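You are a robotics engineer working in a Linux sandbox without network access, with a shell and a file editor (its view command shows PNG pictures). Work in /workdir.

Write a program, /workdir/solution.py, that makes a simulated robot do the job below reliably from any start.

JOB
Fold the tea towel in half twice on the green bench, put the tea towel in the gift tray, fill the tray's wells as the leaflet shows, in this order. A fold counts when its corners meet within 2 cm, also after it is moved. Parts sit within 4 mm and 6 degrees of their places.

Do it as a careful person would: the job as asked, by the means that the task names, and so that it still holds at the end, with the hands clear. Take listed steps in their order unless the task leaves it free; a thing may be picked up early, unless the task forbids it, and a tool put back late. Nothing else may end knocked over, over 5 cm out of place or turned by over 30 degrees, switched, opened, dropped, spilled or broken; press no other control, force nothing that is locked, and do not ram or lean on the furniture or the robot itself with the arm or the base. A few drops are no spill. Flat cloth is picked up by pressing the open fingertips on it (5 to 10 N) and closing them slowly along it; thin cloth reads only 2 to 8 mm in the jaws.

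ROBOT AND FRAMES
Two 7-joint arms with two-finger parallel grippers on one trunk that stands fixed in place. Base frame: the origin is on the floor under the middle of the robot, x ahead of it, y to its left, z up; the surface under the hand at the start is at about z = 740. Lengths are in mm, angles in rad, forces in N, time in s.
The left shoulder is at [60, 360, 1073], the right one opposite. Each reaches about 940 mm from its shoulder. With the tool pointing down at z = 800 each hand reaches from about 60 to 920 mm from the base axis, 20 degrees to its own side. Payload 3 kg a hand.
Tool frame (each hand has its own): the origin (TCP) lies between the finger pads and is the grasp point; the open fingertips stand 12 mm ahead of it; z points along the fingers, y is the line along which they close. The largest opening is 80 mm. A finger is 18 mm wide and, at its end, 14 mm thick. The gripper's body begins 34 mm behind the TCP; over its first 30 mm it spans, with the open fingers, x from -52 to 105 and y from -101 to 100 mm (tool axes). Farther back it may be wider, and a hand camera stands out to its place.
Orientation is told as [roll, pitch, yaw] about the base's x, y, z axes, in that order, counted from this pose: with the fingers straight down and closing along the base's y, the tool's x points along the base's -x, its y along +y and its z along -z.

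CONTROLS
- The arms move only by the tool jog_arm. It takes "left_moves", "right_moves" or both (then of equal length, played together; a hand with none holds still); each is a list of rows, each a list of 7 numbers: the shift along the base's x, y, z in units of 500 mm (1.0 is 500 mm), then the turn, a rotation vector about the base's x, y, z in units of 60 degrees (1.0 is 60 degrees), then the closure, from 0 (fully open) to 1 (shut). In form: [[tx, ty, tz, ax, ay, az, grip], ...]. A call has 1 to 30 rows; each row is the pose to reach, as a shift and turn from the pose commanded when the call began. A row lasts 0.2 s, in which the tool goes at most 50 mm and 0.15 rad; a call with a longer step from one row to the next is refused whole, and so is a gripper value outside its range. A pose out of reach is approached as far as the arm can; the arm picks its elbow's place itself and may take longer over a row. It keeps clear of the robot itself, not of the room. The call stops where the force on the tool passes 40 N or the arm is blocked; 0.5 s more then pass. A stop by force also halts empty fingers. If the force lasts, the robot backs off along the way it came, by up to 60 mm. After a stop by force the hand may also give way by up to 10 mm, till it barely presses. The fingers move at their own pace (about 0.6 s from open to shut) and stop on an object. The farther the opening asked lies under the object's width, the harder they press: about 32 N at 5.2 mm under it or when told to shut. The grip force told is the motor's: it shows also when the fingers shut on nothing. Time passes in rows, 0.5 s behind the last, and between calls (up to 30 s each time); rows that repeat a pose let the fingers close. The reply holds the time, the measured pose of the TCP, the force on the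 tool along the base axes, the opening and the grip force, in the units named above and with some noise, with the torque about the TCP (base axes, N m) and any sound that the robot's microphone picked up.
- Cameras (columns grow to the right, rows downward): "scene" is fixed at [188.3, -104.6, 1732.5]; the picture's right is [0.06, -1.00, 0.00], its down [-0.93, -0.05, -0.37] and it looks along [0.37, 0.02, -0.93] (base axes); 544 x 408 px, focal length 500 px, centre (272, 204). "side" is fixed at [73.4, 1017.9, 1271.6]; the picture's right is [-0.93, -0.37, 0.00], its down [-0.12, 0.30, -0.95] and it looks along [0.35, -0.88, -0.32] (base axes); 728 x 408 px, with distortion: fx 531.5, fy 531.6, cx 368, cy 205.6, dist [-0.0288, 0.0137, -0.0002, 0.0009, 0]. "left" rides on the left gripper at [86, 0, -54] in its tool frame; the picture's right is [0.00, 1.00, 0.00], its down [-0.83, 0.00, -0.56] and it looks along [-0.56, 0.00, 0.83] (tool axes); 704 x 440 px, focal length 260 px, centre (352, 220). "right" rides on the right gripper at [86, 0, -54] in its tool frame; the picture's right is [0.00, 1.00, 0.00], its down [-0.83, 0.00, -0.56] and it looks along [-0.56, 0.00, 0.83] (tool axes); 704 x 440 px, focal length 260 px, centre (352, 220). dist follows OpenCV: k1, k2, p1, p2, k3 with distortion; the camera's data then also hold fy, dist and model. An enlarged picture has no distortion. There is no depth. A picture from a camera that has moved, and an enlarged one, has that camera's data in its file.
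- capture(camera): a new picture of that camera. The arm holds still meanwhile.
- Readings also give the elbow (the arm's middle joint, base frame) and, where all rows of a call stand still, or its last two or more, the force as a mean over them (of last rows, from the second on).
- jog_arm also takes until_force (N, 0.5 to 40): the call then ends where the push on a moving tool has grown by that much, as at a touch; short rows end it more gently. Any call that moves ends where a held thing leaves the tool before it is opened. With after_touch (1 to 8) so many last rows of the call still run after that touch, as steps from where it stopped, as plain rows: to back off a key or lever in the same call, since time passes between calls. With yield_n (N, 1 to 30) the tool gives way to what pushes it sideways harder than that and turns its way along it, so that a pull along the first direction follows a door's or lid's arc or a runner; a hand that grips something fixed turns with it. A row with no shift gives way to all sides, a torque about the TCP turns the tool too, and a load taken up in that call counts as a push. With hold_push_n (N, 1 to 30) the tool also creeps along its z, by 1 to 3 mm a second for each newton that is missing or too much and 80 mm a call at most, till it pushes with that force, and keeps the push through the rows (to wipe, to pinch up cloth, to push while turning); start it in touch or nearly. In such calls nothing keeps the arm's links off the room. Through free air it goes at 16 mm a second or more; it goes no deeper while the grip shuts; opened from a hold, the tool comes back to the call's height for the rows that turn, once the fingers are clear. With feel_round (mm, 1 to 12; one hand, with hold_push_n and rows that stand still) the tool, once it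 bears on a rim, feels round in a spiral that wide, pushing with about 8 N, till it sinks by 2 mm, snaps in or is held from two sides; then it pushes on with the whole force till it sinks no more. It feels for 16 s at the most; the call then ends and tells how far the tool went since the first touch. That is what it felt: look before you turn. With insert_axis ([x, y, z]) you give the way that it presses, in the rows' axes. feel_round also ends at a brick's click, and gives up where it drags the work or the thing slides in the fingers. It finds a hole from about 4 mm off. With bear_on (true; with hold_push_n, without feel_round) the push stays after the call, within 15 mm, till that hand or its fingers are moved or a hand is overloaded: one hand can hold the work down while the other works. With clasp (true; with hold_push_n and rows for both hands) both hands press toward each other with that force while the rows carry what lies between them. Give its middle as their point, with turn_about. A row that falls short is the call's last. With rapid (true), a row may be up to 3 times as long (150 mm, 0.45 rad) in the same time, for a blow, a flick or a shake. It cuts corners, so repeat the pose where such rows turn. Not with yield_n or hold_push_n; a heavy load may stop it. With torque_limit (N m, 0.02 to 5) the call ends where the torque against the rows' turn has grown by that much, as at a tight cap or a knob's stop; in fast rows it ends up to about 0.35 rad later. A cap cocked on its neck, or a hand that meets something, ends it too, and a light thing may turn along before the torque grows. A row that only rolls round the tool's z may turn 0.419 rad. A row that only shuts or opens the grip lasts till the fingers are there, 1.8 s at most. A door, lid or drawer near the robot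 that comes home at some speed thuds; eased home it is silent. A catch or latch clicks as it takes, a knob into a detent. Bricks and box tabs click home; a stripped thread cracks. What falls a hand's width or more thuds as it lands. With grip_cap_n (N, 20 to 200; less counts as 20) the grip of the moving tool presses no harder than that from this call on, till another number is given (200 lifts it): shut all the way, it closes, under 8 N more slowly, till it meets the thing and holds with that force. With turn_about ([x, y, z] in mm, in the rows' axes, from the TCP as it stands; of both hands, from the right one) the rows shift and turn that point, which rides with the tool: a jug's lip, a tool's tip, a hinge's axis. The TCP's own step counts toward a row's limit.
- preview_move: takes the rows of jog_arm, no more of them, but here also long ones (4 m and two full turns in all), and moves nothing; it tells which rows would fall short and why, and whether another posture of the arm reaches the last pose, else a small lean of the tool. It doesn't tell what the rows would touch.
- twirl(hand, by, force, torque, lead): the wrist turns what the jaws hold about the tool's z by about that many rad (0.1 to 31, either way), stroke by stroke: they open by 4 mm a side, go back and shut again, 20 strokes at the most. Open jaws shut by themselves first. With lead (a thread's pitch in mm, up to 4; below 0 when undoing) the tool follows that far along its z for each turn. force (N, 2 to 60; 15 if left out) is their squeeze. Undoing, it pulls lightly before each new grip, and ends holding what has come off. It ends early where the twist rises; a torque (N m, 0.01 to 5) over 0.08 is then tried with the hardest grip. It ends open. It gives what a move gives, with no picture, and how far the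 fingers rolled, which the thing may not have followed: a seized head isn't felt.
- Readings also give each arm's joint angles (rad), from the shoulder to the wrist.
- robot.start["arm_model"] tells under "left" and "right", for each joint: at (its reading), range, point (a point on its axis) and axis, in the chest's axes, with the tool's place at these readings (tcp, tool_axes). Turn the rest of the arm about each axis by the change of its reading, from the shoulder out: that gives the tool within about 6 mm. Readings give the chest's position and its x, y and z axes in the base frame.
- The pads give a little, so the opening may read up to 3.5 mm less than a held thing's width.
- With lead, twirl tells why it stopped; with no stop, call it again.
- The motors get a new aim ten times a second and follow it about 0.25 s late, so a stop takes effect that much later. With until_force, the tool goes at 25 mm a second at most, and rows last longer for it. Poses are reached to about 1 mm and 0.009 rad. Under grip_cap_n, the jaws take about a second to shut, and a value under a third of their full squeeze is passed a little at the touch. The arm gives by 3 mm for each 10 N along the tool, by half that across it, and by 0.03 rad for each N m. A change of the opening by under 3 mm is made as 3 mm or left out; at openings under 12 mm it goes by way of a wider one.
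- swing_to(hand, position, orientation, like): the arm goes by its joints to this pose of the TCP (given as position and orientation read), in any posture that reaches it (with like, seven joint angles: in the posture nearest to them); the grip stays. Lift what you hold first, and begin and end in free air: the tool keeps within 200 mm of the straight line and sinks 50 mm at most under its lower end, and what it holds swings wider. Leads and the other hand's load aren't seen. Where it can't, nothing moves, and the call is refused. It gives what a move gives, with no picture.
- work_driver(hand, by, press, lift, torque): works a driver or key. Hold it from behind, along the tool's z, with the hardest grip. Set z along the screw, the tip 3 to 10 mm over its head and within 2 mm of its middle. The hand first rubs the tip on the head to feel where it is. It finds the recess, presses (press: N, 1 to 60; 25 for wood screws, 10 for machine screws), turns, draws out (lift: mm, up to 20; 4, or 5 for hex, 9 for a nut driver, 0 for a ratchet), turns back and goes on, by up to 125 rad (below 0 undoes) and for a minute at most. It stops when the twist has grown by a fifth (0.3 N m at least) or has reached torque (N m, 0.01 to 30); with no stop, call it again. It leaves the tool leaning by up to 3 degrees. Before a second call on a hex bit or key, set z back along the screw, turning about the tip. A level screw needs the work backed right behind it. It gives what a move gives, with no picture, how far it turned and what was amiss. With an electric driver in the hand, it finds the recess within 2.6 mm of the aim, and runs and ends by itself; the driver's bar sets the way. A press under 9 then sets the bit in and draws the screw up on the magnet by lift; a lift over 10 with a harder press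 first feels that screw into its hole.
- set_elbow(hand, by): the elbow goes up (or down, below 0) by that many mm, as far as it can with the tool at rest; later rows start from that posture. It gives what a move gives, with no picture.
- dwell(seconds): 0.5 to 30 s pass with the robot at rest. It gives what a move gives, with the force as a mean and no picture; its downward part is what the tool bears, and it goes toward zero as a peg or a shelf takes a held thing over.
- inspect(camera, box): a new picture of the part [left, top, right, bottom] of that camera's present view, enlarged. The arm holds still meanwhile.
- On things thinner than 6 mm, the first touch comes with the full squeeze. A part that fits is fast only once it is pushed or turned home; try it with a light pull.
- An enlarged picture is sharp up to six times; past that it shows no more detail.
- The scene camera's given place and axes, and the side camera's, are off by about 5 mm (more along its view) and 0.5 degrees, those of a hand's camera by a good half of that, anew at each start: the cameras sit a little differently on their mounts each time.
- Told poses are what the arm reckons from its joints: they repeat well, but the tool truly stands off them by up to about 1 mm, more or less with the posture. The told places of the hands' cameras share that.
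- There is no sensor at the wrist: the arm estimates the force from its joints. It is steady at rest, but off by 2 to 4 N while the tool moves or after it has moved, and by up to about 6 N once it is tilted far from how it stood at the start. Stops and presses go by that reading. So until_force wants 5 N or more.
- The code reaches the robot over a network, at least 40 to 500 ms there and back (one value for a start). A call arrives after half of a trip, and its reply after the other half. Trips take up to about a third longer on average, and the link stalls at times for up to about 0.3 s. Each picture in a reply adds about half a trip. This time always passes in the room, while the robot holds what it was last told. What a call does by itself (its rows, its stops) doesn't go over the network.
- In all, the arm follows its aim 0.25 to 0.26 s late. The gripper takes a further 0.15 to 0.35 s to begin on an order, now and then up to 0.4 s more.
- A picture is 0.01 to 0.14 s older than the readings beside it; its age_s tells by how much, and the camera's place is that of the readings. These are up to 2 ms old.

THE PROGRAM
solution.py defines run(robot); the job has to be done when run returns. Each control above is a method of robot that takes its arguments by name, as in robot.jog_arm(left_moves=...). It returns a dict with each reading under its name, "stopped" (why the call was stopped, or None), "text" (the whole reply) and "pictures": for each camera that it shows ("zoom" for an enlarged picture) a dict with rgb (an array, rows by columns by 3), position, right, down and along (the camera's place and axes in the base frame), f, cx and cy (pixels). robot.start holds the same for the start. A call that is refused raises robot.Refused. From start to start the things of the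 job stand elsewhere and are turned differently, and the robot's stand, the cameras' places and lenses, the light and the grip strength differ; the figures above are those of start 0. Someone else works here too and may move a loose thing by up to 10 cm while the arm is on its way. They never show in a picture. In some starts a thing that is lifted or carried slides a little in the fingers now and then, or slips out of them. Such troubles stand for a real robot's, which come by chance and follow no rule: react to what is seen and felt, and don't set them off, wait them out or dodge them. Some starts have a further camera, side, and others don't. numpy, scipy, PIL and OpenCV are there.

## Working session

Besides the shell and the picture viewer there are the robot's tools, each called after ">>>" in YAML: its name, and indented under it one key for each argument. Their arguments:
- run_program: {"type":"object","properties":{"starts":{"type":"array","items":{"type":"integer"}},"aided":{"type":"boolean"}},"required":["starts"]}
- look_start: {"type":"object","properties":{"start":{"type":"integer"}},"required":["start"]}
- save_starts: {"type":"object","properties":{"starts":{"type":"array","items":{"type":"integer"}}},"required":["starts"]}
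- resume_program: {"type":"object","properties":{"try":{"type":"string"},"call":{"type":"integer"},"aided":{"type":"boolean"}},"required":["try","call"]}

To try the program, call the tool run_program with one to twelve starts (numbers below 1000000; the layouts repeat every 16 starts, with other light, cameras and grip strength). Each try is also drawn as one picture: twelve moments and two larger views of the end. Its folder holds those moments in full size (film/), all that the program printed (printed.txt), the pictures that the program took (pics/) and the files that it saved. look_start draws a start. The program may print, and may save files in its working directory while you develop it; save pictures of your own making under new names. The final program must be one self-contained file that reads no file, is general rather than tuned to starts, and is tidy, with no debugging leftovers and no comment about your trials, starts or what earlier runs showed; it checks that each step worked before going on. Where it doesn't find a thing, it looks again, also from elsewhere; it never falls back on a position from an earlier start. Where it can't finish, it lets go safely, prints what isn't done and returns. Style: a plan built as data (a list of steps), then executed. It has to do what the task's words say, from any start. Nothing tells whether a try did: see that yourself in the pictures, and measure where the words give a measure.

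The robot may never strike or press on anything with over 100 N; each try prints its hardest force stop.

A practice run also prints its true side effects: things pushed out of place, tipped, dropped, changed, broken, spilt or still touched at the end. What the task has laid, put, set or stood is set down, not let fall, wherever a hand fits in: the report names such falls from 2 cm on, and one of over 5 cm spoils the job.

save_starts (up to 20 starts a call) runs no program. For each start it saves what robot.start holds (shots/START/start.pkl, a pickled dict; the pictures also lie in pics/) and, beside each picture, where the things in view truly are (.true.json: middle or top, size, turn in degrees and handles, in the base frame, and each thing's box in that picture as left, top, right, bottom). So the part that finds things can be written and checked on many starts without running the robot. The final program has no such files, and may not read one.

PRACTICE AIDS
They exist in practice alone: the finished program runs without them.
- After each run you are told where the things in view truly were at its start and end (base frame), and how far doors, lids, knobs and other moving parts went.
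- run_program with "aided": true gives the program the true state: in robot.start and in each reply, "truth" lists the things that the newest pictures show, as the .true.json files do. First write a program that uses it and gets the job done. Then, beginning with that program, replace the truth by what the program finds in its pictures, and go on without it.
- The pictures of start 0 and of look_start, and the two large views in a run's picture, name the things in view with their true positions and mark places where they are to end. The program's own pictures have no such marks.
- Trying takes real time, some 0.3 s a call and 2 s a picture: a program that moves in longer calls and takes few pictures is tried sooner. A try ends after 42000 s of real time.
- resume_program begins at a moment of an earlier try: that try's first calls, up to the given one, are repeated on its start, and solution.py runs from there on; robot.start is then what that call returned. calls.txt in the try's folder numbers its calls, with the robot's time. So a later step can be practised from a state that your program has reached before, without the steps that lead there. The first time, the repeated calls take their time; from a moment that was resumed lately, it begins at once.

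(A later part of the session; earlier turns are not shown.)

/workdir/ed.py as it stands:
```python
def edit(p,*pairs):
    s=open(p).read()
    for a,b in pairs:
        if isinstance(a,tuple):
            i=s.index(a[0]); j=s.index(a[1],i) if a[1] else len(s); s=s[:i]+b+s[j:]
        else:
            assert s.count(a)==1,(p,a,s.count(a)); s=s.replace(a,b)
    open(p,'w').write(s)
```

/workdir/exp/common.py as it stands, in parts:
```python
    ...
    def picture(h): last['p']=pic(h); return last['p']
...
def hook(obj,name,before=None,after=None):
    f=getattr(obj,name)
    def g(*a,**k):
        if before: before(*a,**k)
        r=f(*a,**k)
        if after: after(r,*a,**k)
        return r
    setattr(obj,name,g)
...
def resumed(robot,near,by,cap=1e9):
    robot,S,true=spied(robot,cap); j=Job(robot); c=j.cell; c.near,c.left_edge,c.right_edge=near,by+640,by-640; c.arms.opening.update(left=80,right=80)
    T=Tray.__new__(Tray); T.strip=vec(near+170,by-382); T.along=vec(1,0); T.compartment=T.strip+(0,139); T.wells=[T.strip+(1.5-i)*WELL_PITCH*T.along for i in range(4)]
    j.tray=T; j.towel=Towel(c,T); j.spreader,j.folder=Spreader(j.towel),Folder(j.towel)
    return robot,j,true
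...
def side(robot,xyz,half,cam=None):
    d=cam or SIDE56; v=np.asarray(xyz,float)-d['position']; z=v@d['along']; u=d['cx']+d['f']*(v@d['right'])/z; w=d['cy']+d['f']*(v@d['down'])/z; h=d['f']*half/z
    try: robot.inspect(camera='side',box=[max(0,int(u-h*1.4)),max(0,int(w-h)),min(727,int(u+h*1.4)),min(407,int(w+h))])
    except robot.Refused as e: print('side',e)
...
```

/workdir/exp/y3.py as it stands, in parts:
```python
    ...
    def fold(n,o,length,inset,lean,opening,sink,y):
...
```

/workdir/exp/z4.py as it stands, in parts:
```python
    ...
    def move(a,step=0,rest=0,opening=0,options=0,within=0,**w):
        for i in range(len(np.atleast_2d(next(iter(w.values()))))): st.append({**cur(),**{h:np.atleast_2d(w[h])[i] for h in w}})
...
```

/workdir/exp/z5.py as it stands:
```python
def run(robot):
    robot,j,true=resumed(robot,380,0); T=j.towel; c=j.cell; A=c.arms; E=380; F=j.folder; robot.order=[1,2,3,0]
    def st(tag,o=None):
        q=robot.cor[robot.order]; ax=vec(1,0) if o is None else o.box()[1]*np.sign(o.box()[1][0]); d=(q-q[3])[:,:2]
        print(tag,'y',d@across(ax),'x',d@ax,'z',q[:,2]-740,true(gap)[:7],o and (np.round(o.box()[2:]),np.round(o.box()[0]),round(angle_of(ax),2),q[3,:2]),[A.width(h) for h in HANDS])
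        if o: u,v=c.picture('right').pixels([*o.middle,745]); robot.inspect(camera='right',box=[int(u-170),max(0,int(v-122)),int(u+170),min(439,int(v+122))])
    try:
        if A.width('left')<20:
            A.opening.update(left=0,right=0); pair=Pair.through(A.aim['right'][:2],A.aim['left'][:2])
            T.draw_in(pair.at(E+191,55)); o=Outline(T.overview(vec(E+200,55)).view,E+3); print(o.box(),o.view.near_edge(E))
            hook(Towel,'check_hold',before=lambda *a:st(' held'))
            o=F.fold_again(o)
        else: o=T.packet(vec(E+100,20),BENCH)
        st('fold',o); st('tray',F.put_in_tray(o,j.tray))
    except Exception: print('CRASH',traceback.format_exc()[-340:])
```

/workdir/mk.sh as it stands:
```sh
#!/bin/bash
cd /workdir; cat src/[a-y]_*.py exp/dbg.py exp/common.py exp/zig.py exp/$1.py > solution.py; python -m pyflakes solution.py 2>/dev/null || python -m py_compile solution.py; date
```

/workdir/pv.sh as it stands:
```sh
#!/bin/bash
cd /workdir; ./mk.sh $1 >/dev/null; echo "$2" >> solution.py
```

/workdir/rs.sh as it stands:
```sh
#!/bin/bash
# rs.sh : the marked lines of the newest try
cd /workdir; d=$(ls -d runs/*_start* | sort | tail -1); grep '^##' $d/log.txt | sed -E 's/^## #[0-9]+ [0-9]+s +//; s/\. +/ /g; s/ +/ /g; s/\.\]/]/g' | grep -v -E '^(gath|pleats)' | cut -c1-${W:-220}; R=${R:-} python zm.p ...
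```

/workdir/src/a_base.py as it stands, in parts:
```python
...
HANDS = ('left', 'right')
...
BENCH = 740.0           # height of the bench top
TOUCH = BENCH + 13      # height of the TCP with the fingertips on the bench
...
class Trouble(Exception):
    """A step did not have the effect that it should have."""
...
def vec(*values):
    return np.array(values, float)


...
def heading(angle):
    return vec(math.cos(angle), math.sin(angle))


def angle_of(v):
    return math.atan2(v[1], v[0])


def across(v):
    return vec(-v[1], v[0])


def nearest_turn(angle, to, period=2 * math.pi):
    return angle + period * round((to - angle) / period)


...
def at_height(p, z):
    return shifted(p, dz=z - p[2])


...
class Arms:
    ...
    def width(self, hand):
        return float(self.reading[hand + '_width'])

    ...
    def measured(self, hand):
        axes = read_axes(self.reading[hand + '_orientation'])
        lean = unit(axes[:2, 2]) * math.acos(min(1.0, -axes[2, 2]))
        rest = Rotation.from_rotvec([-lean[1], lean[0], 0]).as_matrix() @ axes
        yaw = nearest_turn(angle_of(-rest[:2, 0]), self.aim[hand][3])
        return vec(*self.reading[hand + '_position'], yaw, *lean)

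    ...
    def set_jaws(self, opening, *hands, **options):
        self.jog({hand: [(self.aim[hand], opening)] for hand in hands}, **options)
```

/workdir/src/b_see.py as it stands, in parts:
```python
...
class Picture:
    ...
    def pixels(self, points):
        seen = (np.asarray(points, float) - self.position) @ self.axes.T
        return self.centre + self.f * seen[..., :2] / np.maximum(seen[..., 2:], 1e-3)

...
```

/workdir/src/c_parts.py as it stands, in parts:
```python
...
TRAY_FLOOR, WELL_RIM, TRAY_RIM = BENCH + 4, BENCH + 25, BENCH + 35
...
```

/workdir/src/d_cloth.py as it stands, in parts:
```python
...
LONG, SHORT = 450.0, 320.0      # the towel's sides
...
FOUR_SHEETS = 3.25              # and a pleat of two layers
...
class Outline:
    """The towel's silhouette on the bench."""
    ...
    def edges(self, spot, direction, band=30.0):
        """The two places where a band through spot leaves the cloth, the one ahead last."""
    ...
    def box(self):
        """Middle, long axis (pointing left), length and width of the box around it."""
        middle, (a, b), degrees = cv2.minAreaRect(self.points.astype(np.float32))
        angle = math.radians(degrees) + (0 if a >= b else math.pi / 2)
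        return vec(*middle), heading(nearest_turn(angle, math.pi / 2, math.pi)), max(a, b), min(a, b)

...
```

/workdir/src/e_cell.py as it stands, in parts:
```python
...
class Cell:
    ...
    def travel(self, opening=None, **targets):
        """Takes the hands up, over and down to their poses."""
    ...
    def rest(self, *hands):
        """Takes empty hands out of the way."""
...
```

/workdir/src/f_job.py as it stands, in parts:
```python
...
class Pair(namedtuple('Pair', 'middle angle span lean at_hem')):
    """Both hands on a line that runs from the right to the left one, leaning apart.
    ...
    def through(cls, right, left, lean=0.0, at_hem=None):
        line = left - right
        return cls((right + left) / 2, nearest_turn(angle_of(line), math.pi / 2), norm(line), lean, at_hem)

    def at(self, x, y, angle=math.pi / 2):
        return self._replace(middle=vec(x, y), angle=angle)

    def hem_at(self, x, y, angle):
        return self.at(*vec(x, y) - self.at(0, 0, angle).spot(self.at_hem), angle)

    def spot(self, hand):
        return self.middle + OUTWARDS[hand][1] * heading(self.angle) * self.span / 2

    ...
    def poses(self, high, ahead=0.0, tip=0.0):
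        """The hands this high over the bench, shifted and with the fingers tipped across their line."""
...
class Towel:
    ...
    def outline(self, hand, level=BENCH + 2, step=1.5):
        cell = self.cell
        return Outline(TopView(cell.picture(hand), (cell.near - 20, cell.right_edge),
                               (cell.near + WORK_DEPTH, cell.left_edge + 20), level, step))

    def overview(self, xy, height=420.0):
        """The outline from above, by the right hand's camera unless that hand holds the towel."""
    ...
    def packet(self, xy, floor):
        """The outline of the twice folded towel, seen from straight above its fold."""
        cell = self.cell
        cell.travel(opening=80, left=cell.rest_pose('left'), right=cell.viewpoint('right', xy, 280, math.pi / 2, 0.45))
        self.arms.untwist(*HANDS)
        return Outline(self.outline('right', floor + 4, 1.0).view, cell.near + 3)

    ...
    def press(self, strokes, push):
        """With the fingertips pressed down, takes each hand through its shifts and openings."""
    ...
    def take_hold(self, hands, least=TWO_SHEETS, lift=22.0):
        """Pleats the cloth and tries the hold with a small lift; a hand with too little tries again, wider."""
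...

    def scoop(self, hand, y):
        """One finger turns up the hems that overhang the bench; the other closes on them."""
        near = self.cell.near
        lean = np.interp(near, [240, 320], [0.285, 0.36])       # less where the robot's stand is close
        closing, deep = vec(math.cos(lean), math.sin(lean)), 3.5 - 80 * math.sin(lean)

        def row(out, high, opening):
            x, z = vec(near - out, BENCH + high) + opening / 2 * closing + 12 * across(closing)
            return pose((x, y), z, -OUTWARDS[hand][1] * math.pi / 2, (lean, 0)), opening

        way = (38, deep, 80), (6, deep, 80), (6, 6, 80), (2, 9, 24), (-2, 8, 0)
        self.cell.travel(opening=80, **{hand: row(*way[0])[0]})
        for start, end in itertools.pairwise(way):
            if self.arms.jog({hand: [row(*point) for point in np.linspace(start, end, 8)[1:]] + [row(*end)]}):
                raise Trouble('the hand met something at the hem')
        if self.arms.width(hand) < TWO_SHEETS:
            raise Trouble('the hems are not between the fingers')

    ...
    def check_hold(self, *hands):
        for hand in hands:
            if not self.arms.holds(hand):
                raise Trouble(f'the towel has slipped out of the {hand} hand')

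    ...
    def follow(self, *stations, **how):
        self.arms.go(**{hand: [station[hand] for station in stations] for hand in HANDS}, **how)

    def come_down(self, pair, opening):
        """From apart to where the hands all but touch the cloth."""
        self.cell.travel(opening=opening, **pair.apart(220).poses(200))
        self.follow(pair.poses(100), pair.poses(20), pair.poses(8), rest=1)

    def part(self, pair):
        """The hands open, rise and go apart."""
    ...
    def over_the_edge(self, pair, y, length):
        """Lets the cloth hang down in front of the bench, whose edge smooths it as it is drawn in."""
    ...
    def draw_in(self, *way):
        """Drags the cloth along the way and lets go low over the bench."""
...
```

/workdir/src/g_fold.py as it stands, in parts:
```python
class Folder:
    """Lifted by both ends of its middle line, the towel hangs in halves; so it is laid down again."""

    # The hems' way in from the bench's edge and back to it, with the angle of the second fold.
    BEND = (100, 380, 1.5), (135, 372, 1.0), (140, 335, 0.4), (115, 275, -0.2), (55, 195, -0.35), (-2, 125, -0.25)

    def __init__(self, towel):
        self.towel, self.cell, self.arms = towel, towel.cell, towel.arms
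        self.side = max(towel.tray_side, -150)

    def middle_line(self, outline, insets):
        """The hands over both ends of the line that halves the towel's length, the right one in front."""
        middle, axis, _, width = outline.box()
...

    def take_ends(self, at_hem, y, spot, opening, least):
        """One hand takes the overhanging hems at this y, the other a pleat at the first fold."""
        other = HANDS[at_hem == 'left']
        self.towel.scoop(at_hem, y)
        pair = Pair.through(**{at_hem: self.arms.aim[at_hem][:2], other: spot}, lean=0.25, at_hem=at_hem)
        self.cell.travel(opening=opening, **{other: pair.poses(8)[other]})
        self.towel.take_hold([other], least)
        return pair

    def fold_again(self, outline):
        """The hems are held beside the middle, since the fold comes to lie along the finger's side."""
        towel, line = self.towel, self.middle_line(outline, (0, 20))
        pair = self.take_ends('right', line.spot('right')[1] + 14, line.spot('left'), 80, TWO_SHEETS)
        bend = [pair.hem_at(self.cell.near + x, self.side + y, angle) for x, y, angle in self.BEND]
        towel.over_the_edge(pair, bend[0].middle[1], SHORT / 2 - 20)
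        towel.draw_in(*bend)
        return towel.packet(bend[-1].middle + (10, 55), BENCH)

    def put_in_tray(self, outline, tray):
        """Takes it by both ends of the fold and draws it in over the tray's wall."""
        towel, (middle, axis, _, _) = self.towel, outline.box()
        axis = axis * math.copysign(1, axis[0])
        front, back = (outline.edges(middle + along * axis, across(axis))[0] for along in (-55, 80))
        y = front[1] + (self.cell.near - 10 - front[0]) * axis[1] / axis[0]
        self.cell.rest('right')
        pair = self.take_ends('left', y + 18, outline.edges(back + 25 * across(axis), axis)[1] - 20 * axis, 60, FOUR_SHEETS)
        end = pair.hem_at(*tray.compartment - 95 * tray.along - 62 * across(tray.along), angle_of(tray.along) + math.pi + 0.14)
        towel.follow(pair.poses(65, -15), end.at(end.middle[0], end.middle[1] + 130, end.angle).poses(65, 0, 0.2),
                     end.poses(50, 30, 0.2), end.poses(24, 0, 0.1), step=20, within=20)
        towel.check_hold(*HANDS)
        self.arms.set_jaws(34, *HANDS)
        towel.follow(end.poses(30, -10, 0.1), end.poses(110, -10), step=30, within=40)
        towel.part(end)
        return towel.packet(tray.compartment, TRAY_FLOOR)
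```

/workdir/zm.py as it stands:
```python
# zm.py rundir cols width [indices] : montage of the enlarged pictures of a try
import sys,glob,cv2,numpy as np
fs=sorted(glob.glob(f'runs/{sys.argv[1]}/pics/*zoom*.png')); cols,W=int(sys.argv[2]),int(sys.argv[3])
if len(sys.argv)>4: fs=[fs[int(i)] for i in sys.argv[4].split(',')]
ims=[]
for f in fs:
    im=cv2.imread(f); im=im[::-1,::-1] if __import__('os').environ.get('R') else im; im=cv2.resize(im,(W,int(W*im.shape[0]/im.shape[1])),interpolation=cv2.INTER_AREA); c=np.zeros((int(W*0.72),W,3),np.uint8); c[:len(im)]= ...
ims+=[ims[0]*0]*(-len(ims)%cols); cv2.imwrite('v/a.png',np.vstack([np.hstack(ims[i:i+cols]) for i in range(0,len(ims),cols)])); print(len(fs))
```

```bash
cd /workdir && ls -t exp | head -70 | tr '\n' ' '; grep -l "press(" exp/*.py | tr '\n' ' '; grep -h -n "press(" exp/*.py | cut -c1-220 | tail -30
```

```text
z5.py z4.py z3.py z2.py z1.py m1.py w1.py common.py s9.py y4.py t1.py y8.py y7.py y9.py zig.py y6.py y5.py y3.py y2.py y1.py x7.py x6.py x5.py x4.py x3.py x1.py x2.py v3.py v2.py v1.py u3.py u4.py dbg.py u2.py u1.py t5.py h5.py h4.py h3.py h2.py g9.py h1.py g8.py g7.py g6.py g5.py g4.py g3.py g2.py g1.py f3.py f2.py p1.py s2.py f1.py t4.py t3.py t2.py s1.py e14.py e13.py e12.py e11.py e10.py lib.py e9.py e8.py e7.py e6.py e5.py exp/f3.py exp/g1.py exp/g2.py exp/g3.py exp/g4.py exp/g5.py exp/g6.py exp/g7.py exp/g8.py exp/h2.py exp/v1.py exp/x2.py exp/y6.py exp/y7.py exp/y9.py exp/z1.py 10:        t.press({h:[(vec(0,0),w*(1-(i+1)/rows)) for i in range(rows)] for h in HANDS},push=push,settle=3)
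15:        t.press({h:[(vec(0,0),(w+6)*(i+1)/2) for i in range(2)] for h in HANDS},push=push,settle=1)
10:    t.press({'right':[(ax*still*(w-8)/2*min(1,(i+1)/n),max(0,w-(w-8)*(i+1)/n) if i<n else 0) for i in range(n+2)]},settle=4)
20:    def press(strokes,**k):
4:    def press(strokes,**k):
17:        t.press({'left':[(vec(0,0),w/2),(vec(0,0),0)]},push=push); robot.capture(camera='left')
5:    def press(strokes,**k):
4:    def press(strokes,**k):
11:        t.press({'left':[(vec(0,0),w*(1-(i+1)/rows)) for i in range(rows)]},push=push); robot.inspect(camera='left',box=[252,200,452,350])
5:    def press(strokes,**k):
5:    def press(strokes,**k):
16:        t.press({'left':[(vec(0,0),w/2),(vec(0,0),0)]})
5:    def press(strokes,**k):
14:    t.press({'left':[(vec(0,0),36),(vec(0,0),0)]})
26:    t.press({'left':[(vec(-d,0),0) for d in (7,14,21,28)]},push=5,settle=1); rel('left','laid')
40:    t.press({'right':[(vec(-d,0),0) for d in (7,14,20)]},push=5,settle=1); rel('right','laid')
3:    robot,cell,t,A,note,look,flat=harness(robot,True); rel=spy_press(robot,t); H='right'
7:        cell.travel(opening=w,right=pose(spot,TOUCH+7,angle_of(axis))); t.press({H:[(vec(0,0),w/2),(vec(0,0),0)]}); zoom()
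16:    t.press({H:[(vec(0,0),W2/2),(vec(0,0),W2+2)]},push=5); A.move(right=shifted(A.aim[H],dz=50)); A.opening[H]=80
23:    t.press({H:[(vec(0,0),W4/2),(vec(0,0),W4)]},push=5); A.move(right=shifted(A.aim[H],dz=70)); A.opening[H]=80
7:        t.press({H:[(vec(0,0),w/2),(vec(0,0),0)]},push=push,settle=4); w1=A.width(H); mv=((robot.cor-c0)[:,:2]@ax).round().tolist(); z=A.aim[H].copy()
9:        A.move(step=15,left=shifted(z,dz=4)); t.press({H:[(vec(0,0),w/2),(vec(0,0),w)]},push=push); A.move(left=shifted(A.aim[H],dz=60))
11:            t.press({hand:[(vec(0,0),w*k) for k in np.linspace(1,0,rows+1)[1:]]},push=push)
12:        A.move(step=3,left=pose(q+4*out,TOUCH,-0.86)); T.press({'left':[]},push); print(' pressed',cor(),A.force('left'))
17:        q=cor()[:2]; c.travel(opening=0,left=pose(q-25*out,TOUCH+5,0.71)); A.move(step=3,left=pose(q-25*out,TOUCH,0.71)); T.press({'left':[(vec(0,0),o) for o in (15,30,45,60)]},8); A.rise(40,'left'); look('open along'
18:            T.press({h:[(vec(0,0),o*f) for f in np.linspace(1,0,6)[1:]] for h in HANDS},9)
23:                T.press({h:[(vec(0,0),o*f) for f in (.2,.4,.6,.8,1,1)] for h in HANDS},9); T.follow(p.poses(12)); print('  opened',dr())
21:            T.press({h:[(vec(0,0),o*f) for f in np.linspace(1,0,ROWS_+1)[1:]] for h in hands},PUSH_)
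12:            T.press({h:[(vec(0,0),o)] for h in HANDS},PUSH_,4 if o==72 else 1); print(o,dr(),A.width('right'),A.force('right'),A.reading['right_torque'],A.measured('right')[:3]); shot()
7:            T.press({'right':[(vec(0,0),op*k) for k in np.linspace(0.8,0,5)]},push); w=A.width('right'); z=A.measured('right')[2]; F=A.force('right')[2]
```

```bash
cd /workdir && cat > exp/z6.py <<'EOF'
def fold_line(outline, depth, insets):
    middle, axis, _, _ = outline.box()
    axis = axis * math.copysign(1, axis[0])
    spots = [outline.edges(middle + 80 * out, across(axis))[0] + depth * across(axis) for out in (axis, -axis)]
    return Pair.through(*(outline.edges(spot, out)[1] - inset * out for spot, out, inset in zip(spots, (axis, -axis), insets)), 0.25)
def run(robot):
    robot,j,true=resumed(robot,380,0); T=j.towel; c=j.cell; A=c.arms; E=380; F=j.folder; robot.order=[1,2,3,0]; tray=j.tray
    def st(tag,o=None):
        q=robot.cor[robot.order]; ax=vec(1,0) if o is None else o.box()[1]*np.sign(o.box()[1][0]); d=(q-q[3])[:,:2]
        print(tag,'y',d@across(ax),'x',d@ax,'z',q[:,2]-740,true(gap)[:7],q[3,:2],o and (np.round(o.box()[2:]),np.round(o.box()[0]),round(angle_of(ax),2)),[A.width(h) for h in HANDS],robot.T['tea towel'][0]['top_z'])
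        if o: u,v=c.picture('right').pixels([*o.middle,745]); robot.inspect(camera='right',box=[int(u-170),max(0,int(v-122)),int(u+170),min(439,int(v+122))])
    try:
        if A.width('left')<20:
            Folder.BEND=((100, 380, 1.5), (145, 372, 1.0), (160, 340, 0.4), (145, 285, -0.1), (95, 205, -0.25), (55, 135, -0.15))
            A.opening.update(left=0,right=0); pair=Pair.through(A.aim['right'][:2],A.aim['left'][:2])
            T.draw_in(pair.at(E+191,55)); o=Outline(T.overview(vec(E+200,55)).view,E+3)
            o=F.fold_again(o)
        else: o=T.packet(vec(E+150,20),BENCH)
        st('fold',o)
        O=PAR['O']; pair=fold_line(o,O/2-8,PAR.get('ins',(22,28)))
        T.come_down(pair,O); f=-across(heading(pair.angle)); n=round(O/4.5)
        print(T.press({h:[(-f*(O-8)/2*k,O-(O-8)*k) for k in np.linspace(0,1,n)[1:]]+[(-f*(O-8)/2,0)]*2 for h in HANDS},PAR.get('push',9)))
        st('raked')
        for h in HANDS: robot.inspect(camera=h,box=[172,130,532,390])
        pair=pair.at(*pair.middle-f*(O-8)/2,pair.angle)
        T.follow(pair.poses(25),step=8,rest=2); st('tried')
        end=pair.at(*tray.compartment,angle_of(tray.along)+math.pi); s=O-12-25
        T.follow(pair.poses(65,-15),end.poses(65,110+s,0.2),step=20,within=20); st('wall')
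        T.follow(end.poses(60,20+s,0.2),end.poses(36,-65+s,0.2),end.poses(22,-52+s,0.2),step=20,within=20); st('held')
        A.set_jaws(40,*HANDS); T.follow(end.poses(50,-66+s,0.2),end.poses(110,-45),step=30,within=40); T.part(end)
        st('tray',T.packet(tray.compartment,TRAY_FLOOR))
    except Exception: print('CRASH',traceback.format_exc()[-340:])
EOF
python - <<'EOF'
import re
s=open('/workdir/src/f_job.py').read()
print(re.search(r'def poses.*?return poses',s,re.S).group(0)[:400])
EOF
./pv.sh z6 "PAR=dict(O=56)"
```

```text
def poses(self, high, ahead=0.0, tip=0.0):
        """The hands this high over the bench, shifted and with the fingers tipped across their line."""
        poses, forwards = {}, -across(heading(self.angle))
        for hand, side in zip(HANDS, (1, -1)):
            z, yaw, lean = TOUCH + high, self.angle - (math.pi if hand == 'left' else 0), self.lean
            if hand == self.at_hem:
          
```

```bash
cd /workdir && sed -i 's/(-f\*(O-8)\/2\*k/(f*(O-8)\/2*k/; s/\[(-f\*(O-8)\/2,0)\]/[(f*(O-8)\/2,0)]/; s/pair.middle-f\*(O-8)/pair.middle+f*(O-8)/; s/s=O-12-25/s=8/' exp/z6.py && ./pv.sh z6 "PAR=dict(O=56)" && grep -n "f\*(O" exp/z6.py | cut -c1-150
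```

```text
22:        print(T.press({h:[(f*(O-8)/2*k,O-(O-8)*k) for k in np.linspace(0,1,n)[1:]]+[(f*(O-8)/2,0)]*2 for h in HANDS},PAR.get('push',9)))
25:        pair=pair.at(*pair.middle+f*(O-8)/2,pair.angle)
```

>>> resume_program:
  try: "081_start56"
  call: 244
  aided: true

```text
start 56: the program ran to its end; ended at 708 s after 46 calls; force stops 0; side effects: none; picture: runs/130_start56/film.png
truly, at the start (base frame, mm): tea towel middle [589.0, 253.0, 759.0], its own corners [[551.0, 177.0, 741.0], [627.0, 156.0, 741.0], [574.0, 331.0, 741.0], [508.0, 360.0, 741.0]], 26% lying open; green bench top [745.0, 0.0, 740.0], turned 90.0 degrees; gift tray top [550.0, -243.0, 744.0], turned 90.0 degrees; copper cup middle [661.0, -60.0, 770.0], turned 137.0 degrees; copper cup middle [758.0, -225.0, 770.0], turned -139.0 degrees; tea tin middle [805.0, -10.0, 775.0], turned 116.0 degrees; pocket flask middle [778.0, -418.0, 820.0], turned 134.0 degrees; gift tray middle [550.0, -280.0, 757.0], turned -90.0 degrees; gift leaflet middle [988.0, -21.0, 873.0], turned -88.0 degrees
truly, at the end (base frame, mm): tea towel middle [547.0, -252.0, 749.0], its own corners [[435.0, -178.0, 751.0], [451.0, -163.0, 745.0], [452.0, -164.0, 749.0], [445.0, -165.0, 748.0]], 26% lying open; green bench top [745.0, 0.0, 740.0], turned 90.0 degrees; gift tray top [550.0, -243.0, 744.0], turned 90.0 degrees; copper cup middle [758.0, -225.0, 770.0], turned -139.0 degrees; pocket flask middle [440.0, -567.0, 820.0], turned 133.0 degrees; gift tray middle [550.0, -280.0, 757.0], turned -90.0 degrees
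```

```bash
cd /workdir && ./rs.sh 2 480
```

```text
fold y [1.6 8 7.3 0 ] x [ 6.9 10.3 3.3 0 ] z [1 4 4 8] GAP 14 [415 110] (([241., 171]), ([525., 26]), -0.09) [79.8, 79.8] 757.0
None
raked y [1 8 8 0] x [ 9 12 5 0] z [1 4 4 7] GAP 15 [414 108] None [4.6, 6.8] 773.0
tried y [ 5 11 11 0] x [10 13 7 0] z [1 4 4 6] GAP 17 [414 109] None [4.2, 6.8] 791.0
wall y [3 9 9 0] x [11 14 7 0] z [1 4 4 7] GAP 17 [433 -30] None [4.2, 6.8] 832.0
held y [15 14 14 0] x [15 17 10 0] z [ 5 9 8 10] GAP 22 [ 435 -178] None [4.2, 6.8] 789.0
tray y [16 15.1 13.6 0 ] x [15 16.1 9.1 0 ] z [ 5 9 8 11] GAP 23 [ 435 -178] (([248., 172]), ([ 550., -249]), -0.06) [80.2, 80.2] 765.0
23:33:06
```

View /workdir/v/a.png

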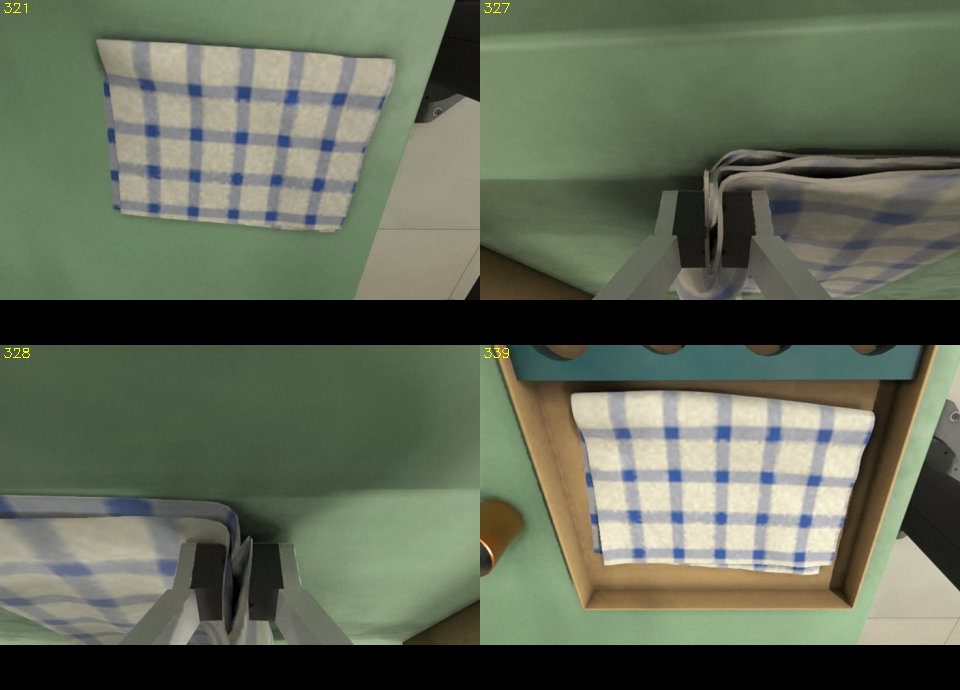

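```bash
cd /workdir && grep -n -E "^## .*(raked|tried|wall|held|fold)" runs/130_start56/log.txt | cut -c1-60; tail -22 runs/130_start56/calls.txt | cut -c1-80; cat > exp/z7.py <<'EOF'
def run(robot):
    robot,j,true=resumed(robot,380,0); T=j.towel; c=j.cell; A=c.arms; E=380; F=j.folder; robot.order=[1,2,3,0]; tray=j.tray
    def st(tag,o=None):
        q=robot.cor[robot.order]; ax=vec(1,0) if o is None else o.box()[1]*np.sign(o.box()[1][0]); d=(q-q[0])[:,:2]
        print(tag,'y',d@across(ax),'x',d@ax,'z',q[:,2]-740,true(gap)[:7],q[0,:2],o and (np.round(o.box()[2:]),np.round(o.box()[0]),round(angle_of(ax),2)),A.measured('left')[1].round(),robot.T['tea towel'][0]['top_z'])
        if o: u,v=c.picture('right').pixels([*o.middle,745]); robot.inspect(camera='right',box=[int(u-170),max(0,int(v-122)),int(u+170),min(439,int(v+122))])
    try:
        A.opening.update(left=0,right=0); pair=Pair.through(A.aim['right'][:2],A.aim['left'][:2],0.25)
        for h in HANDS: A.aim[h][3]=nearest_turn(A.aim[h][3],pair.poses(0)[h][3])
        end=pair.at(*tray.compartment,angle_of(tray.along)+math.pi)
        T.follow(pair.poses(PAR['way'][0][0],-15),step=20)
        for w in PAR['way']:
            T.follow(end.poses(*w),step=PAR.get('step',20),within=20); st(str(w))
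            if PAR.get('pics'): robot.inspect(camera='left',box=[252,60,704,400])
        A.set_jaws(40,*HANDS); T.follow(end.poses(50,w[1]-14,0.2),end.poses(110,-45),step=30,within=40); T.part(end)
        st('tray',T.packet(tray.compartment,TRAY_FLOOR))
    except Exception: print('CRASH',traceback.format_exc()[-340:])
EOF
./pv.sh z7 "PAR=dict(pics=1,way=[(65,118,.2),(62,70,.2),(60,28,.2),(52,0,.2),(44,-28,.2),(36,-57,.2),(22,-44,.2)])"
```

```text
41:## #27 668s fold y [1.6 8.  7.3 0. ] x [ 6.9 10.3  3.3  0
51:## #34 684s raked y [1. 8. 8. 0.] x [ 9. 12.  5.  0.] z [
56:## #37 686s tried y [ 5. 11. 11.  0.] x [10. 13.  7.  0.]
59:## #38 689s wall y [3. 9. 9. 0.] x [11. 14.  7.  0.] z [1
62:## #39 692s held y [15. 14. 14.  0.] x [15. 17. 10.  0.] 
269 665.0 s jog_arm
270 667.5 s swing_to
271 667.6 s capture
272 668.1 s capture
273 668.2 s inspect
274 672.9 s jog_arm
275 676.0 s jog_arm
276 678.3 s jog_arm
277 679.9 s jog_arm
278 684.1 s jog_arm
279 684.2 s inspect
280 684.4 s inspect
281 686.1 s jog_arm
282 688.6 s jog_arm
283 691.6 s jog_arm
284 697.2 s jog_arm
285 699.1 s jog_arm
286 701.6 s jog_arm
287 706.7 s jog_arm
288 706.8 s capture
289 707.4 s capture
290 707.6 s inspect
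```

>>> resume_program:
  try: "130_start56"
  call: 281
  aided: true

```text
start 56: the program ran to its end; ended at 713 s after 22 calls; force stops 0; side effects: none; picture: runs/131_start56/film.png
truly, at the start (base frame, mm): tea towel middle [589.0, 253.0, 759.0], its own corners [[551.0, 177.0, 741.0], [627.0, 156.0, 741.0], [574.0, 331.0, 741.0], [508.0, 360.0, 741.0]], 26% lying open; green bench top [745.0, 0.0, 740.0], turned 90.0 degrees; gift tray top [550.0, -243.0, 744.0], turned 90.0 degrees; copper cup middle [661.0, -60.0, 770.0], turned 137.0 degrees; copper cup middle [758.0, -225.0, 770.0], turned -139.0 degrees; tea tin middle [805.0, -10.0, 775.0], turned 116.0 degrees; pocket flask middle [778.0, -418.0, 820.0], turned 134.0 degrees; gift tray middle [550.0, -280.0, 757.0], turned -90.0 degrees; gift leaflet middle [988.0, -21.0, 873.0], turned -88.0 degrees
truly, at the end (base frame, mm): tea towel middle [548.0, -258.0, 749.0], its own corners [[435.0, -184.0, 751.0], [450.0, -169.0, 745.0], [452.0, -171.0, 750.0], [445.0, -171.0, 749.0]], 26% lying open; green bench top [745.0, 0.0, 740.0], turned 90.0 degrees; gift tray top [550.0, -243.0, 744.0], turned 90.0 degrees; copper cup middle [758.0, -225.0, 770.0], turned -139.0 degrees; pocket flask middle [440.0, -567.0, 820.0], turned 133.0 degrees; gift tray middle [550.0, -280.0, 757.0], turned -90.0 degrees
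```

```bash
cd /workdir && ./rs.sh 4 380
```

```text
(65, 118, 0.2) y [ 0 7 6 -3] x [ 0 2 -5 -11] z [1 4 4 7] GAP 17 [445 -30] None -126.0 834.0
(62, 70, 0.2) y [ 0 6 6 -7] x [ 0 3 -4 -13] z [1 3 4 6] GAP 21 [445 -66] None -173.0 831.0
(60, 28, 0.2) y [ 0 3 1 -5] x [ 0 3 -3 -14] z [ 1 3 3 21] GAP 26 [ 446 -104] None -215.0 829.0
(52, 0, 0.2) y [ 0 -1 -2 -6] x [ 0 2 -6 -16] z [27 28 30 17] GAP 22 [ 450 -141] None -243.0 821.0
(44, -28, 0.2) y [ 0 -2 -2 -16] x [ 0 2 -6 -16] z [ 5 11 9 12] GAP 24 [ 449 -148] None -271.0 813.0
(36, -57, 0.2) y [ 0 -2 -3 -17] x [ 0 2 -5 -15] z [ 5 11 9 12] GAP 24 [ 448 -173] None -301.0 806.0
(22, -44, 0.2) y [ 0 -1 -2 -15] x [ 0 2 -5 -16] z [ 5 10 9 11] GAP 23 [ 450 -169] None -287.0 791.0
tray y [ 0 -1.9 -2.3 -16 ] x [ 0 2.1 -4.9 -13.9] z [ 5 10 9 11] GAP 22 [ 450 -169] (([249., 171]), ([ 550., -256]), -0.07) 660.0 764.0
23:42:37
```

View /workdir/v/a.png

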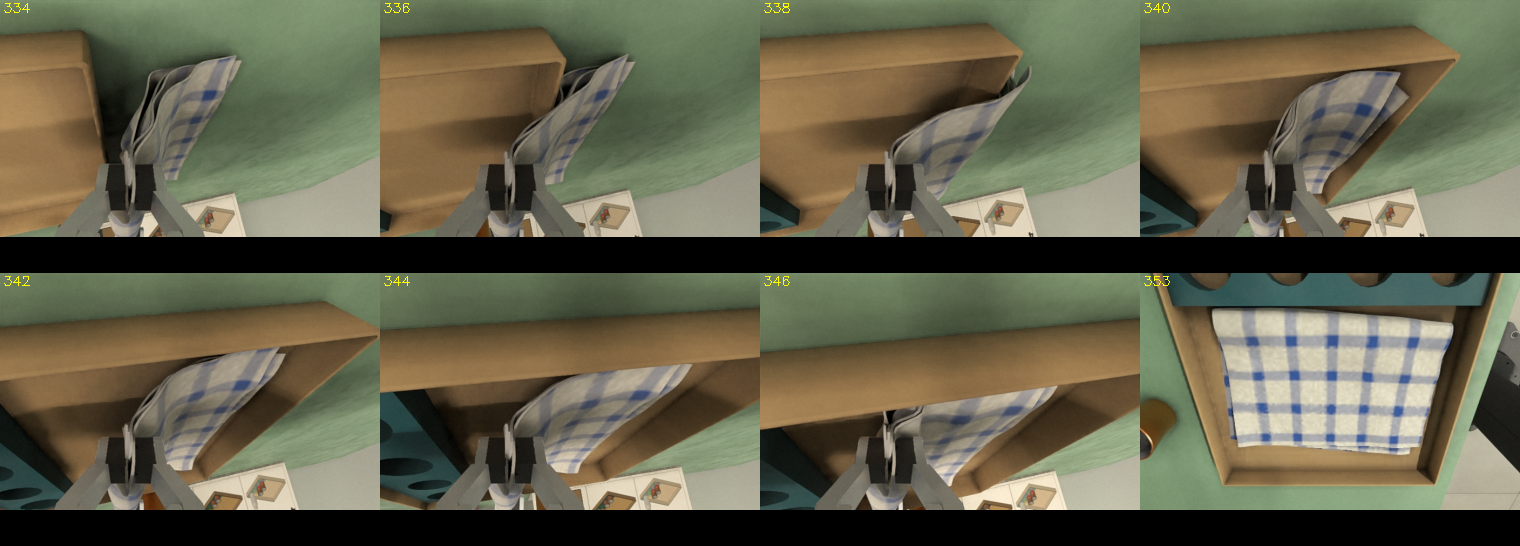

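```bash
cd /workdir && python - <<'EOF'
from ed import edit
edit('src/f_job.py',
('''    def scoop(self, hand, y):
        """One finger turns up the hems that overhang the bench; the other closes on them."""
''','''    def rake(self, hand, inwards):
        """One finger pins the layers down while the other pushes their fold up against it."""
        opening = self.arms.opening[hand]
        stroke = [(inwards * closed / 2, opening - closed) for closed in np.arange(4, opening - 7, 4.0)]
        self.press({hand: stroke + [(stroke[-1][0], 0)] * 2}, 9.0)
        self.arms.move(step=8, rest=2, opening=0, **{hand: at_height(self.arms.aim[hand], TOUCH + 22)})
        if self.arms.width(hand) < FOUR_SHEETS:
            raise Trouble('the fold is not between the fingers')

    def scoop(self, hand, y, pile):
        """One finger turns up the hems that overhang the bench; the other closes on them over the pile."""
'''),
('3.5 - 80 * math.sin(lean)','pile - 80 * math.sin(lean)'))
s=open('src/g_fold.py').read()
s=s[:s.index('    def take_ends')]+'''    def fold_again(self, outline):
        """The hems are held beside the middle, since the fold comes to lie along the finger's side."""
        towel, line = self.towel, self.middle_line(outline, (0, 20))
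        towel.scoop('right', line.spot('right')[1] + 14, 3.5)
        pair = Pair.through(self.arms.aim['right'][:2], line.spot('left'), 0.25, 'right')
        self.cell.travel(opening=80, left=pair.poses(8)['left'])
        towel.take_hold(['left'])
        bend = [pair.hem_at(self.cell.near + x, self.side + y, angle) for x, y, angle in self.BEND]
        towel.over_the_edge(pair, bend[0].middle[1], SHORT / 2 - 20)
        towel.draw_in(*bend)
        return towel.packet(bend[-1].middle + (10, 55), BENCH)

    def take_packet(self, outline):
        """The left hand takes the fold where it overhangs the bench, the right one at the closed corner."""
        middle, axis, _, _ = outline.box()
        axis = axis * math.copysign(1, axis[0])
        front, back = (outline.edges(middle + along * axis, across(axis))[0] for along in (-55, 80))
        self.cell.rest('right')
        self.towel.scoop('left', front[1] + (self.cell.near - 10 - front[0]) * axis[1] / axis[0] + 16, 11.0)
        corner = outline.edges(back + 30 * across(axis), axis)[1] - 22 * axis - 14 * across(axis)
        pair = Pair.through(corner, self.arms.aim['left'][:2], 0.25, 'left')
        self.cell.travel(opening=48, right=pair.poses(8)['right'])
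        self.towel.rake('right', across(axis))
        return Pair.through(*(self.arms.aim[hand][:2] for hand in HANDS[::-1]), 0.25, 'left'), axis

    def put_in_tray(self, outline, tray):
        """Draws it in over the tray's wall by its fold."""
        towel, (pair, axis) = self.towel, self.take_packet(outline)
        end = pair.hem_at(*tray.compartment - 95 * tray.along - 62 * across(tray.along),
                          pair.angle + angle_of(tray.along) - angle_of(axis))
        towel.follow(pair.poses(65, -15), end.at(*end.middle + (0, 130), end.angle).poses(65, 0, 0.2),
                     end.poses(50, 30, 0.2), end.poses(24, 0, 0.1), step=20, within=20)
        towel.check_hold(*HANDS)
        self.arms.set_jaws(34, *HANDS)
        towel.follow(end.poses(30, -10, 0.1), end.poses(110, -10), step=30, within=40)
        towel.part(end)
        return towel.packet(tray.compartment, TRAY_FLOOR)
'''
s=s.replace('(115, 275, -0.2), (55, 195, -0.35), (-2, 125, -0.25)','(120, 275, -0.15), (65, 195, -0.3), (15, 125, -0.22)')
open('src/g_fold.py','w').write(s)
edit('exp/z5.py',("d=(q-q[3])[:,:2]","d=(q-q[0])[:,:2]"),("o and (np.round(o.box()[2:]),np.round(o.box()[0]),round(angle_of(ax),2),q[3,:2])","q[0,:2],o and (np.round(o.box()[2:]),np.round(o.box()[0]),round(angle_of(ax),2))"),
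("        st('fold',o); ","""        def z(tag): return lambda r,t,h,*a:(st(tag),robot.inspect(camera=h,box=[172,130,532,390]))
        hook(Towel,'scoop',after=z('scooped')); hook(Towel,'rake',after=z('raked'))
        st('fold',o); """))
EOF
./mk.sh z5
```

```text
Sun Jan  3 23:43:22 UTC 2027
```

>>> resume_program:
  try: "081_start56"
  call: 244
  aided: true

```text
start 56: the program ran to its end; ended at 723 s after 51 calls; force stops 0; side effects: none; picture: runs/132_start56/film.png
truly, at the start (base frame, mm): tea towel middle [589.0, 253.0, 759.0], its own corners [[551.0, 177.0, 741.0], [627.0, 156.0, 741.0], [574.0, 331.0, 741.0], [508.0, 360.0, 741.0]], 26% lying open; green bench top [745.0, 0.0, 740.0], turned 90.0 degrees; gift tray top [550.0, -243.0, 744.0], turned 90.0 degrees; copper cup middle [661.0, -60.0, 770.0], turned 137.0 degrees; copper cup middle [758.0, -225.0, 770.0], turned -139.0 degrees; tea tin middle [805.0, -10.0, 775.0], turned 116.0 degrees; pocket flask middle [778.0, -418.0, 820.0], turned 134.0 degrees; gift tray middle [550.0, -280.0, 757.0], turned -90.0 degrees; gift leaflet middle [988.0, -21.0, 873.0], turned -88.0 degrees
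truly, at the end (base frame, mm): tea towel middle [545.0, -241.0, 748.0], its own corners [[432.0, -176.0, 752.0], [434.0, -167.0, 745.0], [434.0, -164.0, 749.0], [434.0, -165.0, 750.0]], 27% lying open; green bench top [745.0, 0.0, 740.0], turned 90.0 degrees; gift tray top [550.0, -243.0, 744.0], turned 90.0 degrees; copper cup middle [758.0, -225.0, 770.0], turned -139.0 degrees; pocket flask middle [440.0, -567.0, 820.0], turned 133.0 degrees; gift tray middle [550.0, -280.0, 757.0], turned -90.0 degrees
```

```bash
cd /workdir && ./rs.sh 2 480; grep -E "take_packet" $(ls -d runs/*_start* | sort | tail -1)/log.txt | cut -c1-120
```

```text
(([486 , 51.5]), ([0., 1]), 329.99993896484375, 203.99996948242188) 371.60074626865674
held y [ 0 -6 -7 -22] x [ 0 -13 -15 -28] z [54 46 83 93] GAP 53 [374 223] None [3.4, 2.7]
held y [0 9 8 5] x [ 0 4 -4 -7] z [1 3 3 7] GAP 12 [391 99] None [3.4, 2.7]
fold y [0 9.5 7.4 2 ] x [ 0 2.8 -5 -7.3] z [1 4 3 7] GAP 13 [391 98] (([237., 170]), ([491., 11]), -0.13) [79.4, 79.8]
scooped y [0 8 7 2] x [ 0 5 -3 -7] z [1 4 3 8] GAP 14 [387 98] None [7.2, 79.8]
raked y [0 9 8 2] x [ 0 4 -4 -7] z [1 4 3 7] GAP 13 [388 97] None [7.2, 9.9]
held y [ 0 2 2 -9] x [ 0 0 0 -2] z [ 5 9 10 13] GAP 12 [ 434 -166] None [4.9, 9.9]
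tray y [ 0 3 2 -8.9] x [ 0 0.1 0.1 -2.3] z [ 5 9 10 12] GAP 13 [ 434 -167] (([241., 172]), ([ 549., -239]), 0.03) [80.2, 79.4]
23:51:24
30 jog_arm take_packet>rest>travel t=671  | l [379 660 1080] F[0 -0 0] w79.4 J-0.7,-0.3,-0.1,-0.0,-0.7 | r [420 -329 108
31 jog_arm take_packet>scoop>travel t=677  | l [374 -41 747] F[2 0 1] w79.4 J-1.6,-0.7,2.6,0.1,-0.5 | r [420 -329 1080] 
32 jog_arm put_in_tray>take_packet>scoop t=679  | l [404 -42 748] F[-5 -1 2] w80.2 J-1.7,-0.7,2.6,0.1,-0.5 | r [420 -329
33 jog_arm put_in_tray>take_packet>scoop t=681  | l [406 -41 771] F[1 1 -2] w79.4 J-1.6,-0.6,2.6,0.1,-0.6 | r [420 -329 
34 jog_arm put_in_tray>take_packet>scoop t=684  | l [384 -41 763] F[3 -1 1] w23.6 J-1.6,-0.6,2.6,0.1,-0.5 | r [420 -329 
35 jog_arm put_in_tray>take_packet>scoop t=686  | l [377 -42 761] F[4 1 5] w7.2 J-1.5,-0.6,2.6,0.1,-0.5 | r [420 -329 10
36 inspect put_in_tray>take_packet
37 jog_arm put_in_tray>take_packet>travel t=691  | l [377 -42 761] F[2 0 5] w7.2 J-1.5,-0.6,2.6,0.1,-0.5 | r [544 -111 1
38 jog_arm put_in_tray>take_packet>travel t=694  | l [377 -42 761] F[1 1 6] w7.2 J-1.5,-0.6,2.6,0.1,-0.5 | r [568 -68 76
40 jog_arm take_packet>rake>press t=700  | l [377 -42 761] F[2 1 6] w7.2 J-1.5,-0.6,2.6,0.1,-0.5 | r [572 -48 758] F[-1 
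41 jog_arm put_in_tray>take_packet>rake t=702  | l [377 -42 761] F[2 1 6] w7.2 J-1.5,-0.6,2.6,0.1,-0.5 | r [571 -48 774]
42 inspect put_in_tray>take_packet
```

View /workdir/v/a.png

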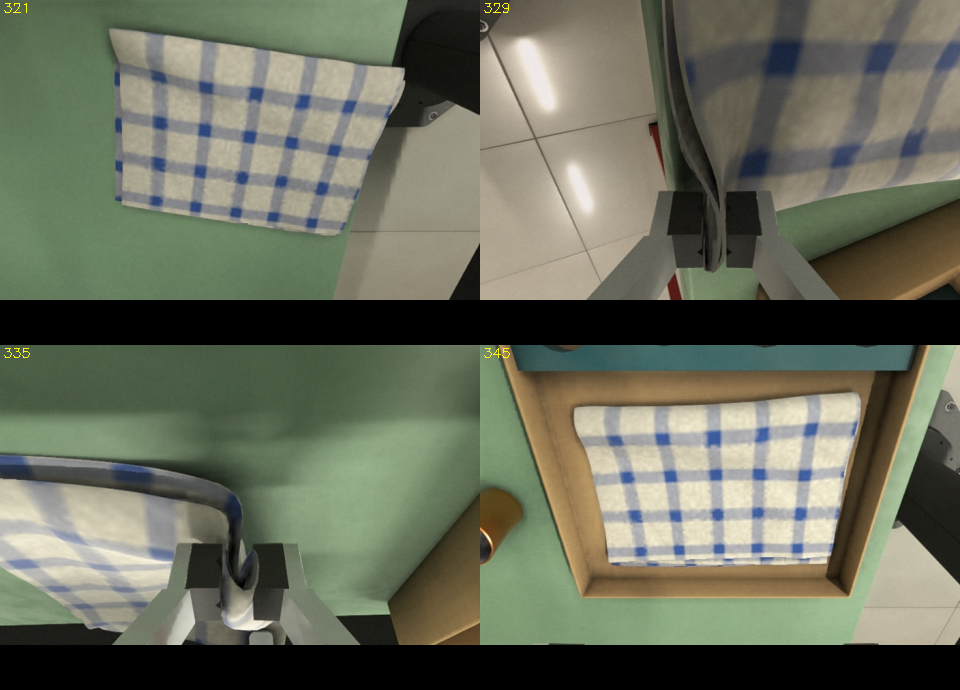

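```bash
cd /workdir && cat > exp/z7.py <<'EOF'
def run(robot):
    robot,j,true=resumed(robot,380,0); T=j.towel; c=j.cell; A=c.arms; E=380; F=j.folder; robot.order=[1,2,3,0]; tray=j.tray
    def st(tag,o=None):
        q=robot.cor[robot.order]; ax=vec(1,0) if o is None else o.box()[1]*np.sign(o.box()[1][0]); d=(q-q[0])[:,:2]
        print(tag,'y',d@across(ax),'x',d@ax,'z',q[:,2]-740,true(gap)[:7],q[0,:2],o and (np.round(o.box()[2:]),np.round(o.box()[0]),round(angle_of(ax),2)),A.measured('left')[1].round(),robot.T['tea towel'][0]['top_z'])
        if o: u,v=c.picture('right').pixels([*o.middle,745]); robot.inspect(camera='right',box=[int(u-170),max(0,int(v-122)),int(u+170),min(439,int(v+122))])
    try:
        A.opening.update(left=0,right=0); pair=Pair.through(A.aim['right'][:2],A.aim['left'][:2],0.25,'left')
        for h in HANDS: A.aim[h][3]=nearest_turn(A.aim[h][3],pair.poses(0)[h][3])
        end = pair.hem_at(*tray.compartment - 95 * tray.along - 66 * across(tray.along), pair.angle + 0.13)
        T.follow(pair.poses(65,-15),step=20)
        for w in PAR['way']:
            T.follow(end.at(*end.middle+(0,w[1]),end.angle).poses(w[0],0,w[2]),step=PAR.get('step',20),within=20); st(str(w))
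            if PAR.get('pics'): robot.inspect(camera='right',box=[0,60,452,400])
        A.set_jaws(34,*HANDS); T.follow(end.poses(30,-10,0.1),end.poses(110,-10),step=30,within=40); T.part(end)
        st('tray',T.packet(tray.compartment,TRAY_FLOOR))
    except Exception: print('CRASH',traceback.format_exc()[-340:])
EOF
./pv.sh z7 "PAR=dict(pics=1,way=[(110,190,.2),(110,120,.2),(85,80,.2),(55,45,.2),(24,0,.1)])"
```

```text
(no output)
```

>>> resume_program:
  try: "132_start56"
  call: 285
  aided: true

```text
start 56: the program ran to its end; ended at 728 s after 19 calls; force stops 0; side effects: none; picture: runs/133_start56/film.png
truly, at the start (base frame, mm): tea towel middle [589.0, 253.0, 759.0], its own corners [[551.0, 177.0, 741.0], [627.0, 156.0, 741.0], [574.0, 331.0, 741.0], [508.0, 360.0, 741.0]], 26% lying open; green bench top [745.0, 0.0, 740.0], turned 90.0 degrees; gift tray top [550.0, -243.0, 744.0], turned 90.0 degrees; copper cup middle [661.0, -60.0, 770.0], turned 137.0 degrees; copper cup middle [758.0, -225.0, 770.0], turned -139.0 degrees; tea tin middle [805.0, -10.0, 775.0], turned 116.0 degrees; pocket flask middle [778.0, -418.0, 820.0], turned 134.0 degrees; gift tray middle [550.0, -280.0, 757.0], turned -90.0 degrees; gift leaflet middle [988.0, -21.0, 873.0], turned -88.0 degrees
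truly, at the end (base frame, mm): tea towel middle [546.0, -245.0, 748.0], its own corners [[434.0, -179.0, 752.0], [435.0, -169.0, 745.0], [433.0, -169.0, 749.0], [437.0, -168.0, 750.0]], 26% lying open; green bench top [745.0, 0.0, 740.0], turned 90.0 degrees; gift tray top [550.0, -243.0, 744.0], turned 90.0 degrees; copper cup middle [758.0, -225.0, 770.0], turned -139.0 degrees; pocket flask middle [440.0, -567.0, 820.0], turned 133.0 degrees; gift tray middle [550.0, -280.0, 757.0], turned -90.0 degrees
```

```bash
cd /workdir && ./rs.sh 3 380
```

```text
(110, 190, 0.2) y [ 0 17 19 23] x [ 0 -9 -5 -6] z [ 8 16 18 34] GAP 35 [ 431 -100] None -118.0 883.0
(110, 120, 0.2) y [0 7 9 7] x [ 0 -7 -4 -6] z [ 9 18 20 36] GAP 29 [ 431 -136] None -188.0 882.0
(85, 80, 0.2) y [ 0 15 16 8] x [ 0 -6 -2 -4] z [11 19 21 32] GAP 23 [ 435 -135] None -229.0 858.0
(55, 45, 0.2) y [ 0 0 1 -8] x [ 0 -2 1 -1] z [ 5 9 10 14] GAP 12 [ 432 -147] None -263.0 828.0
(24, 0, 0.1) y [ 0 0 1 -9] x [ 0 -2 1 -1] z [ 5 8 10 13] GAP 12 [ 435 -169] None -308.0 787.0
tray y [ 0 0.1 0.9 -9.9] x [ 0 -2 2 -1.4] z [ 5 9 10 12] GAP 12 [ 435 -169] (([243., 172]), ([ 551., -242]), 0.04) 660.0 763.0
00:00:03
```

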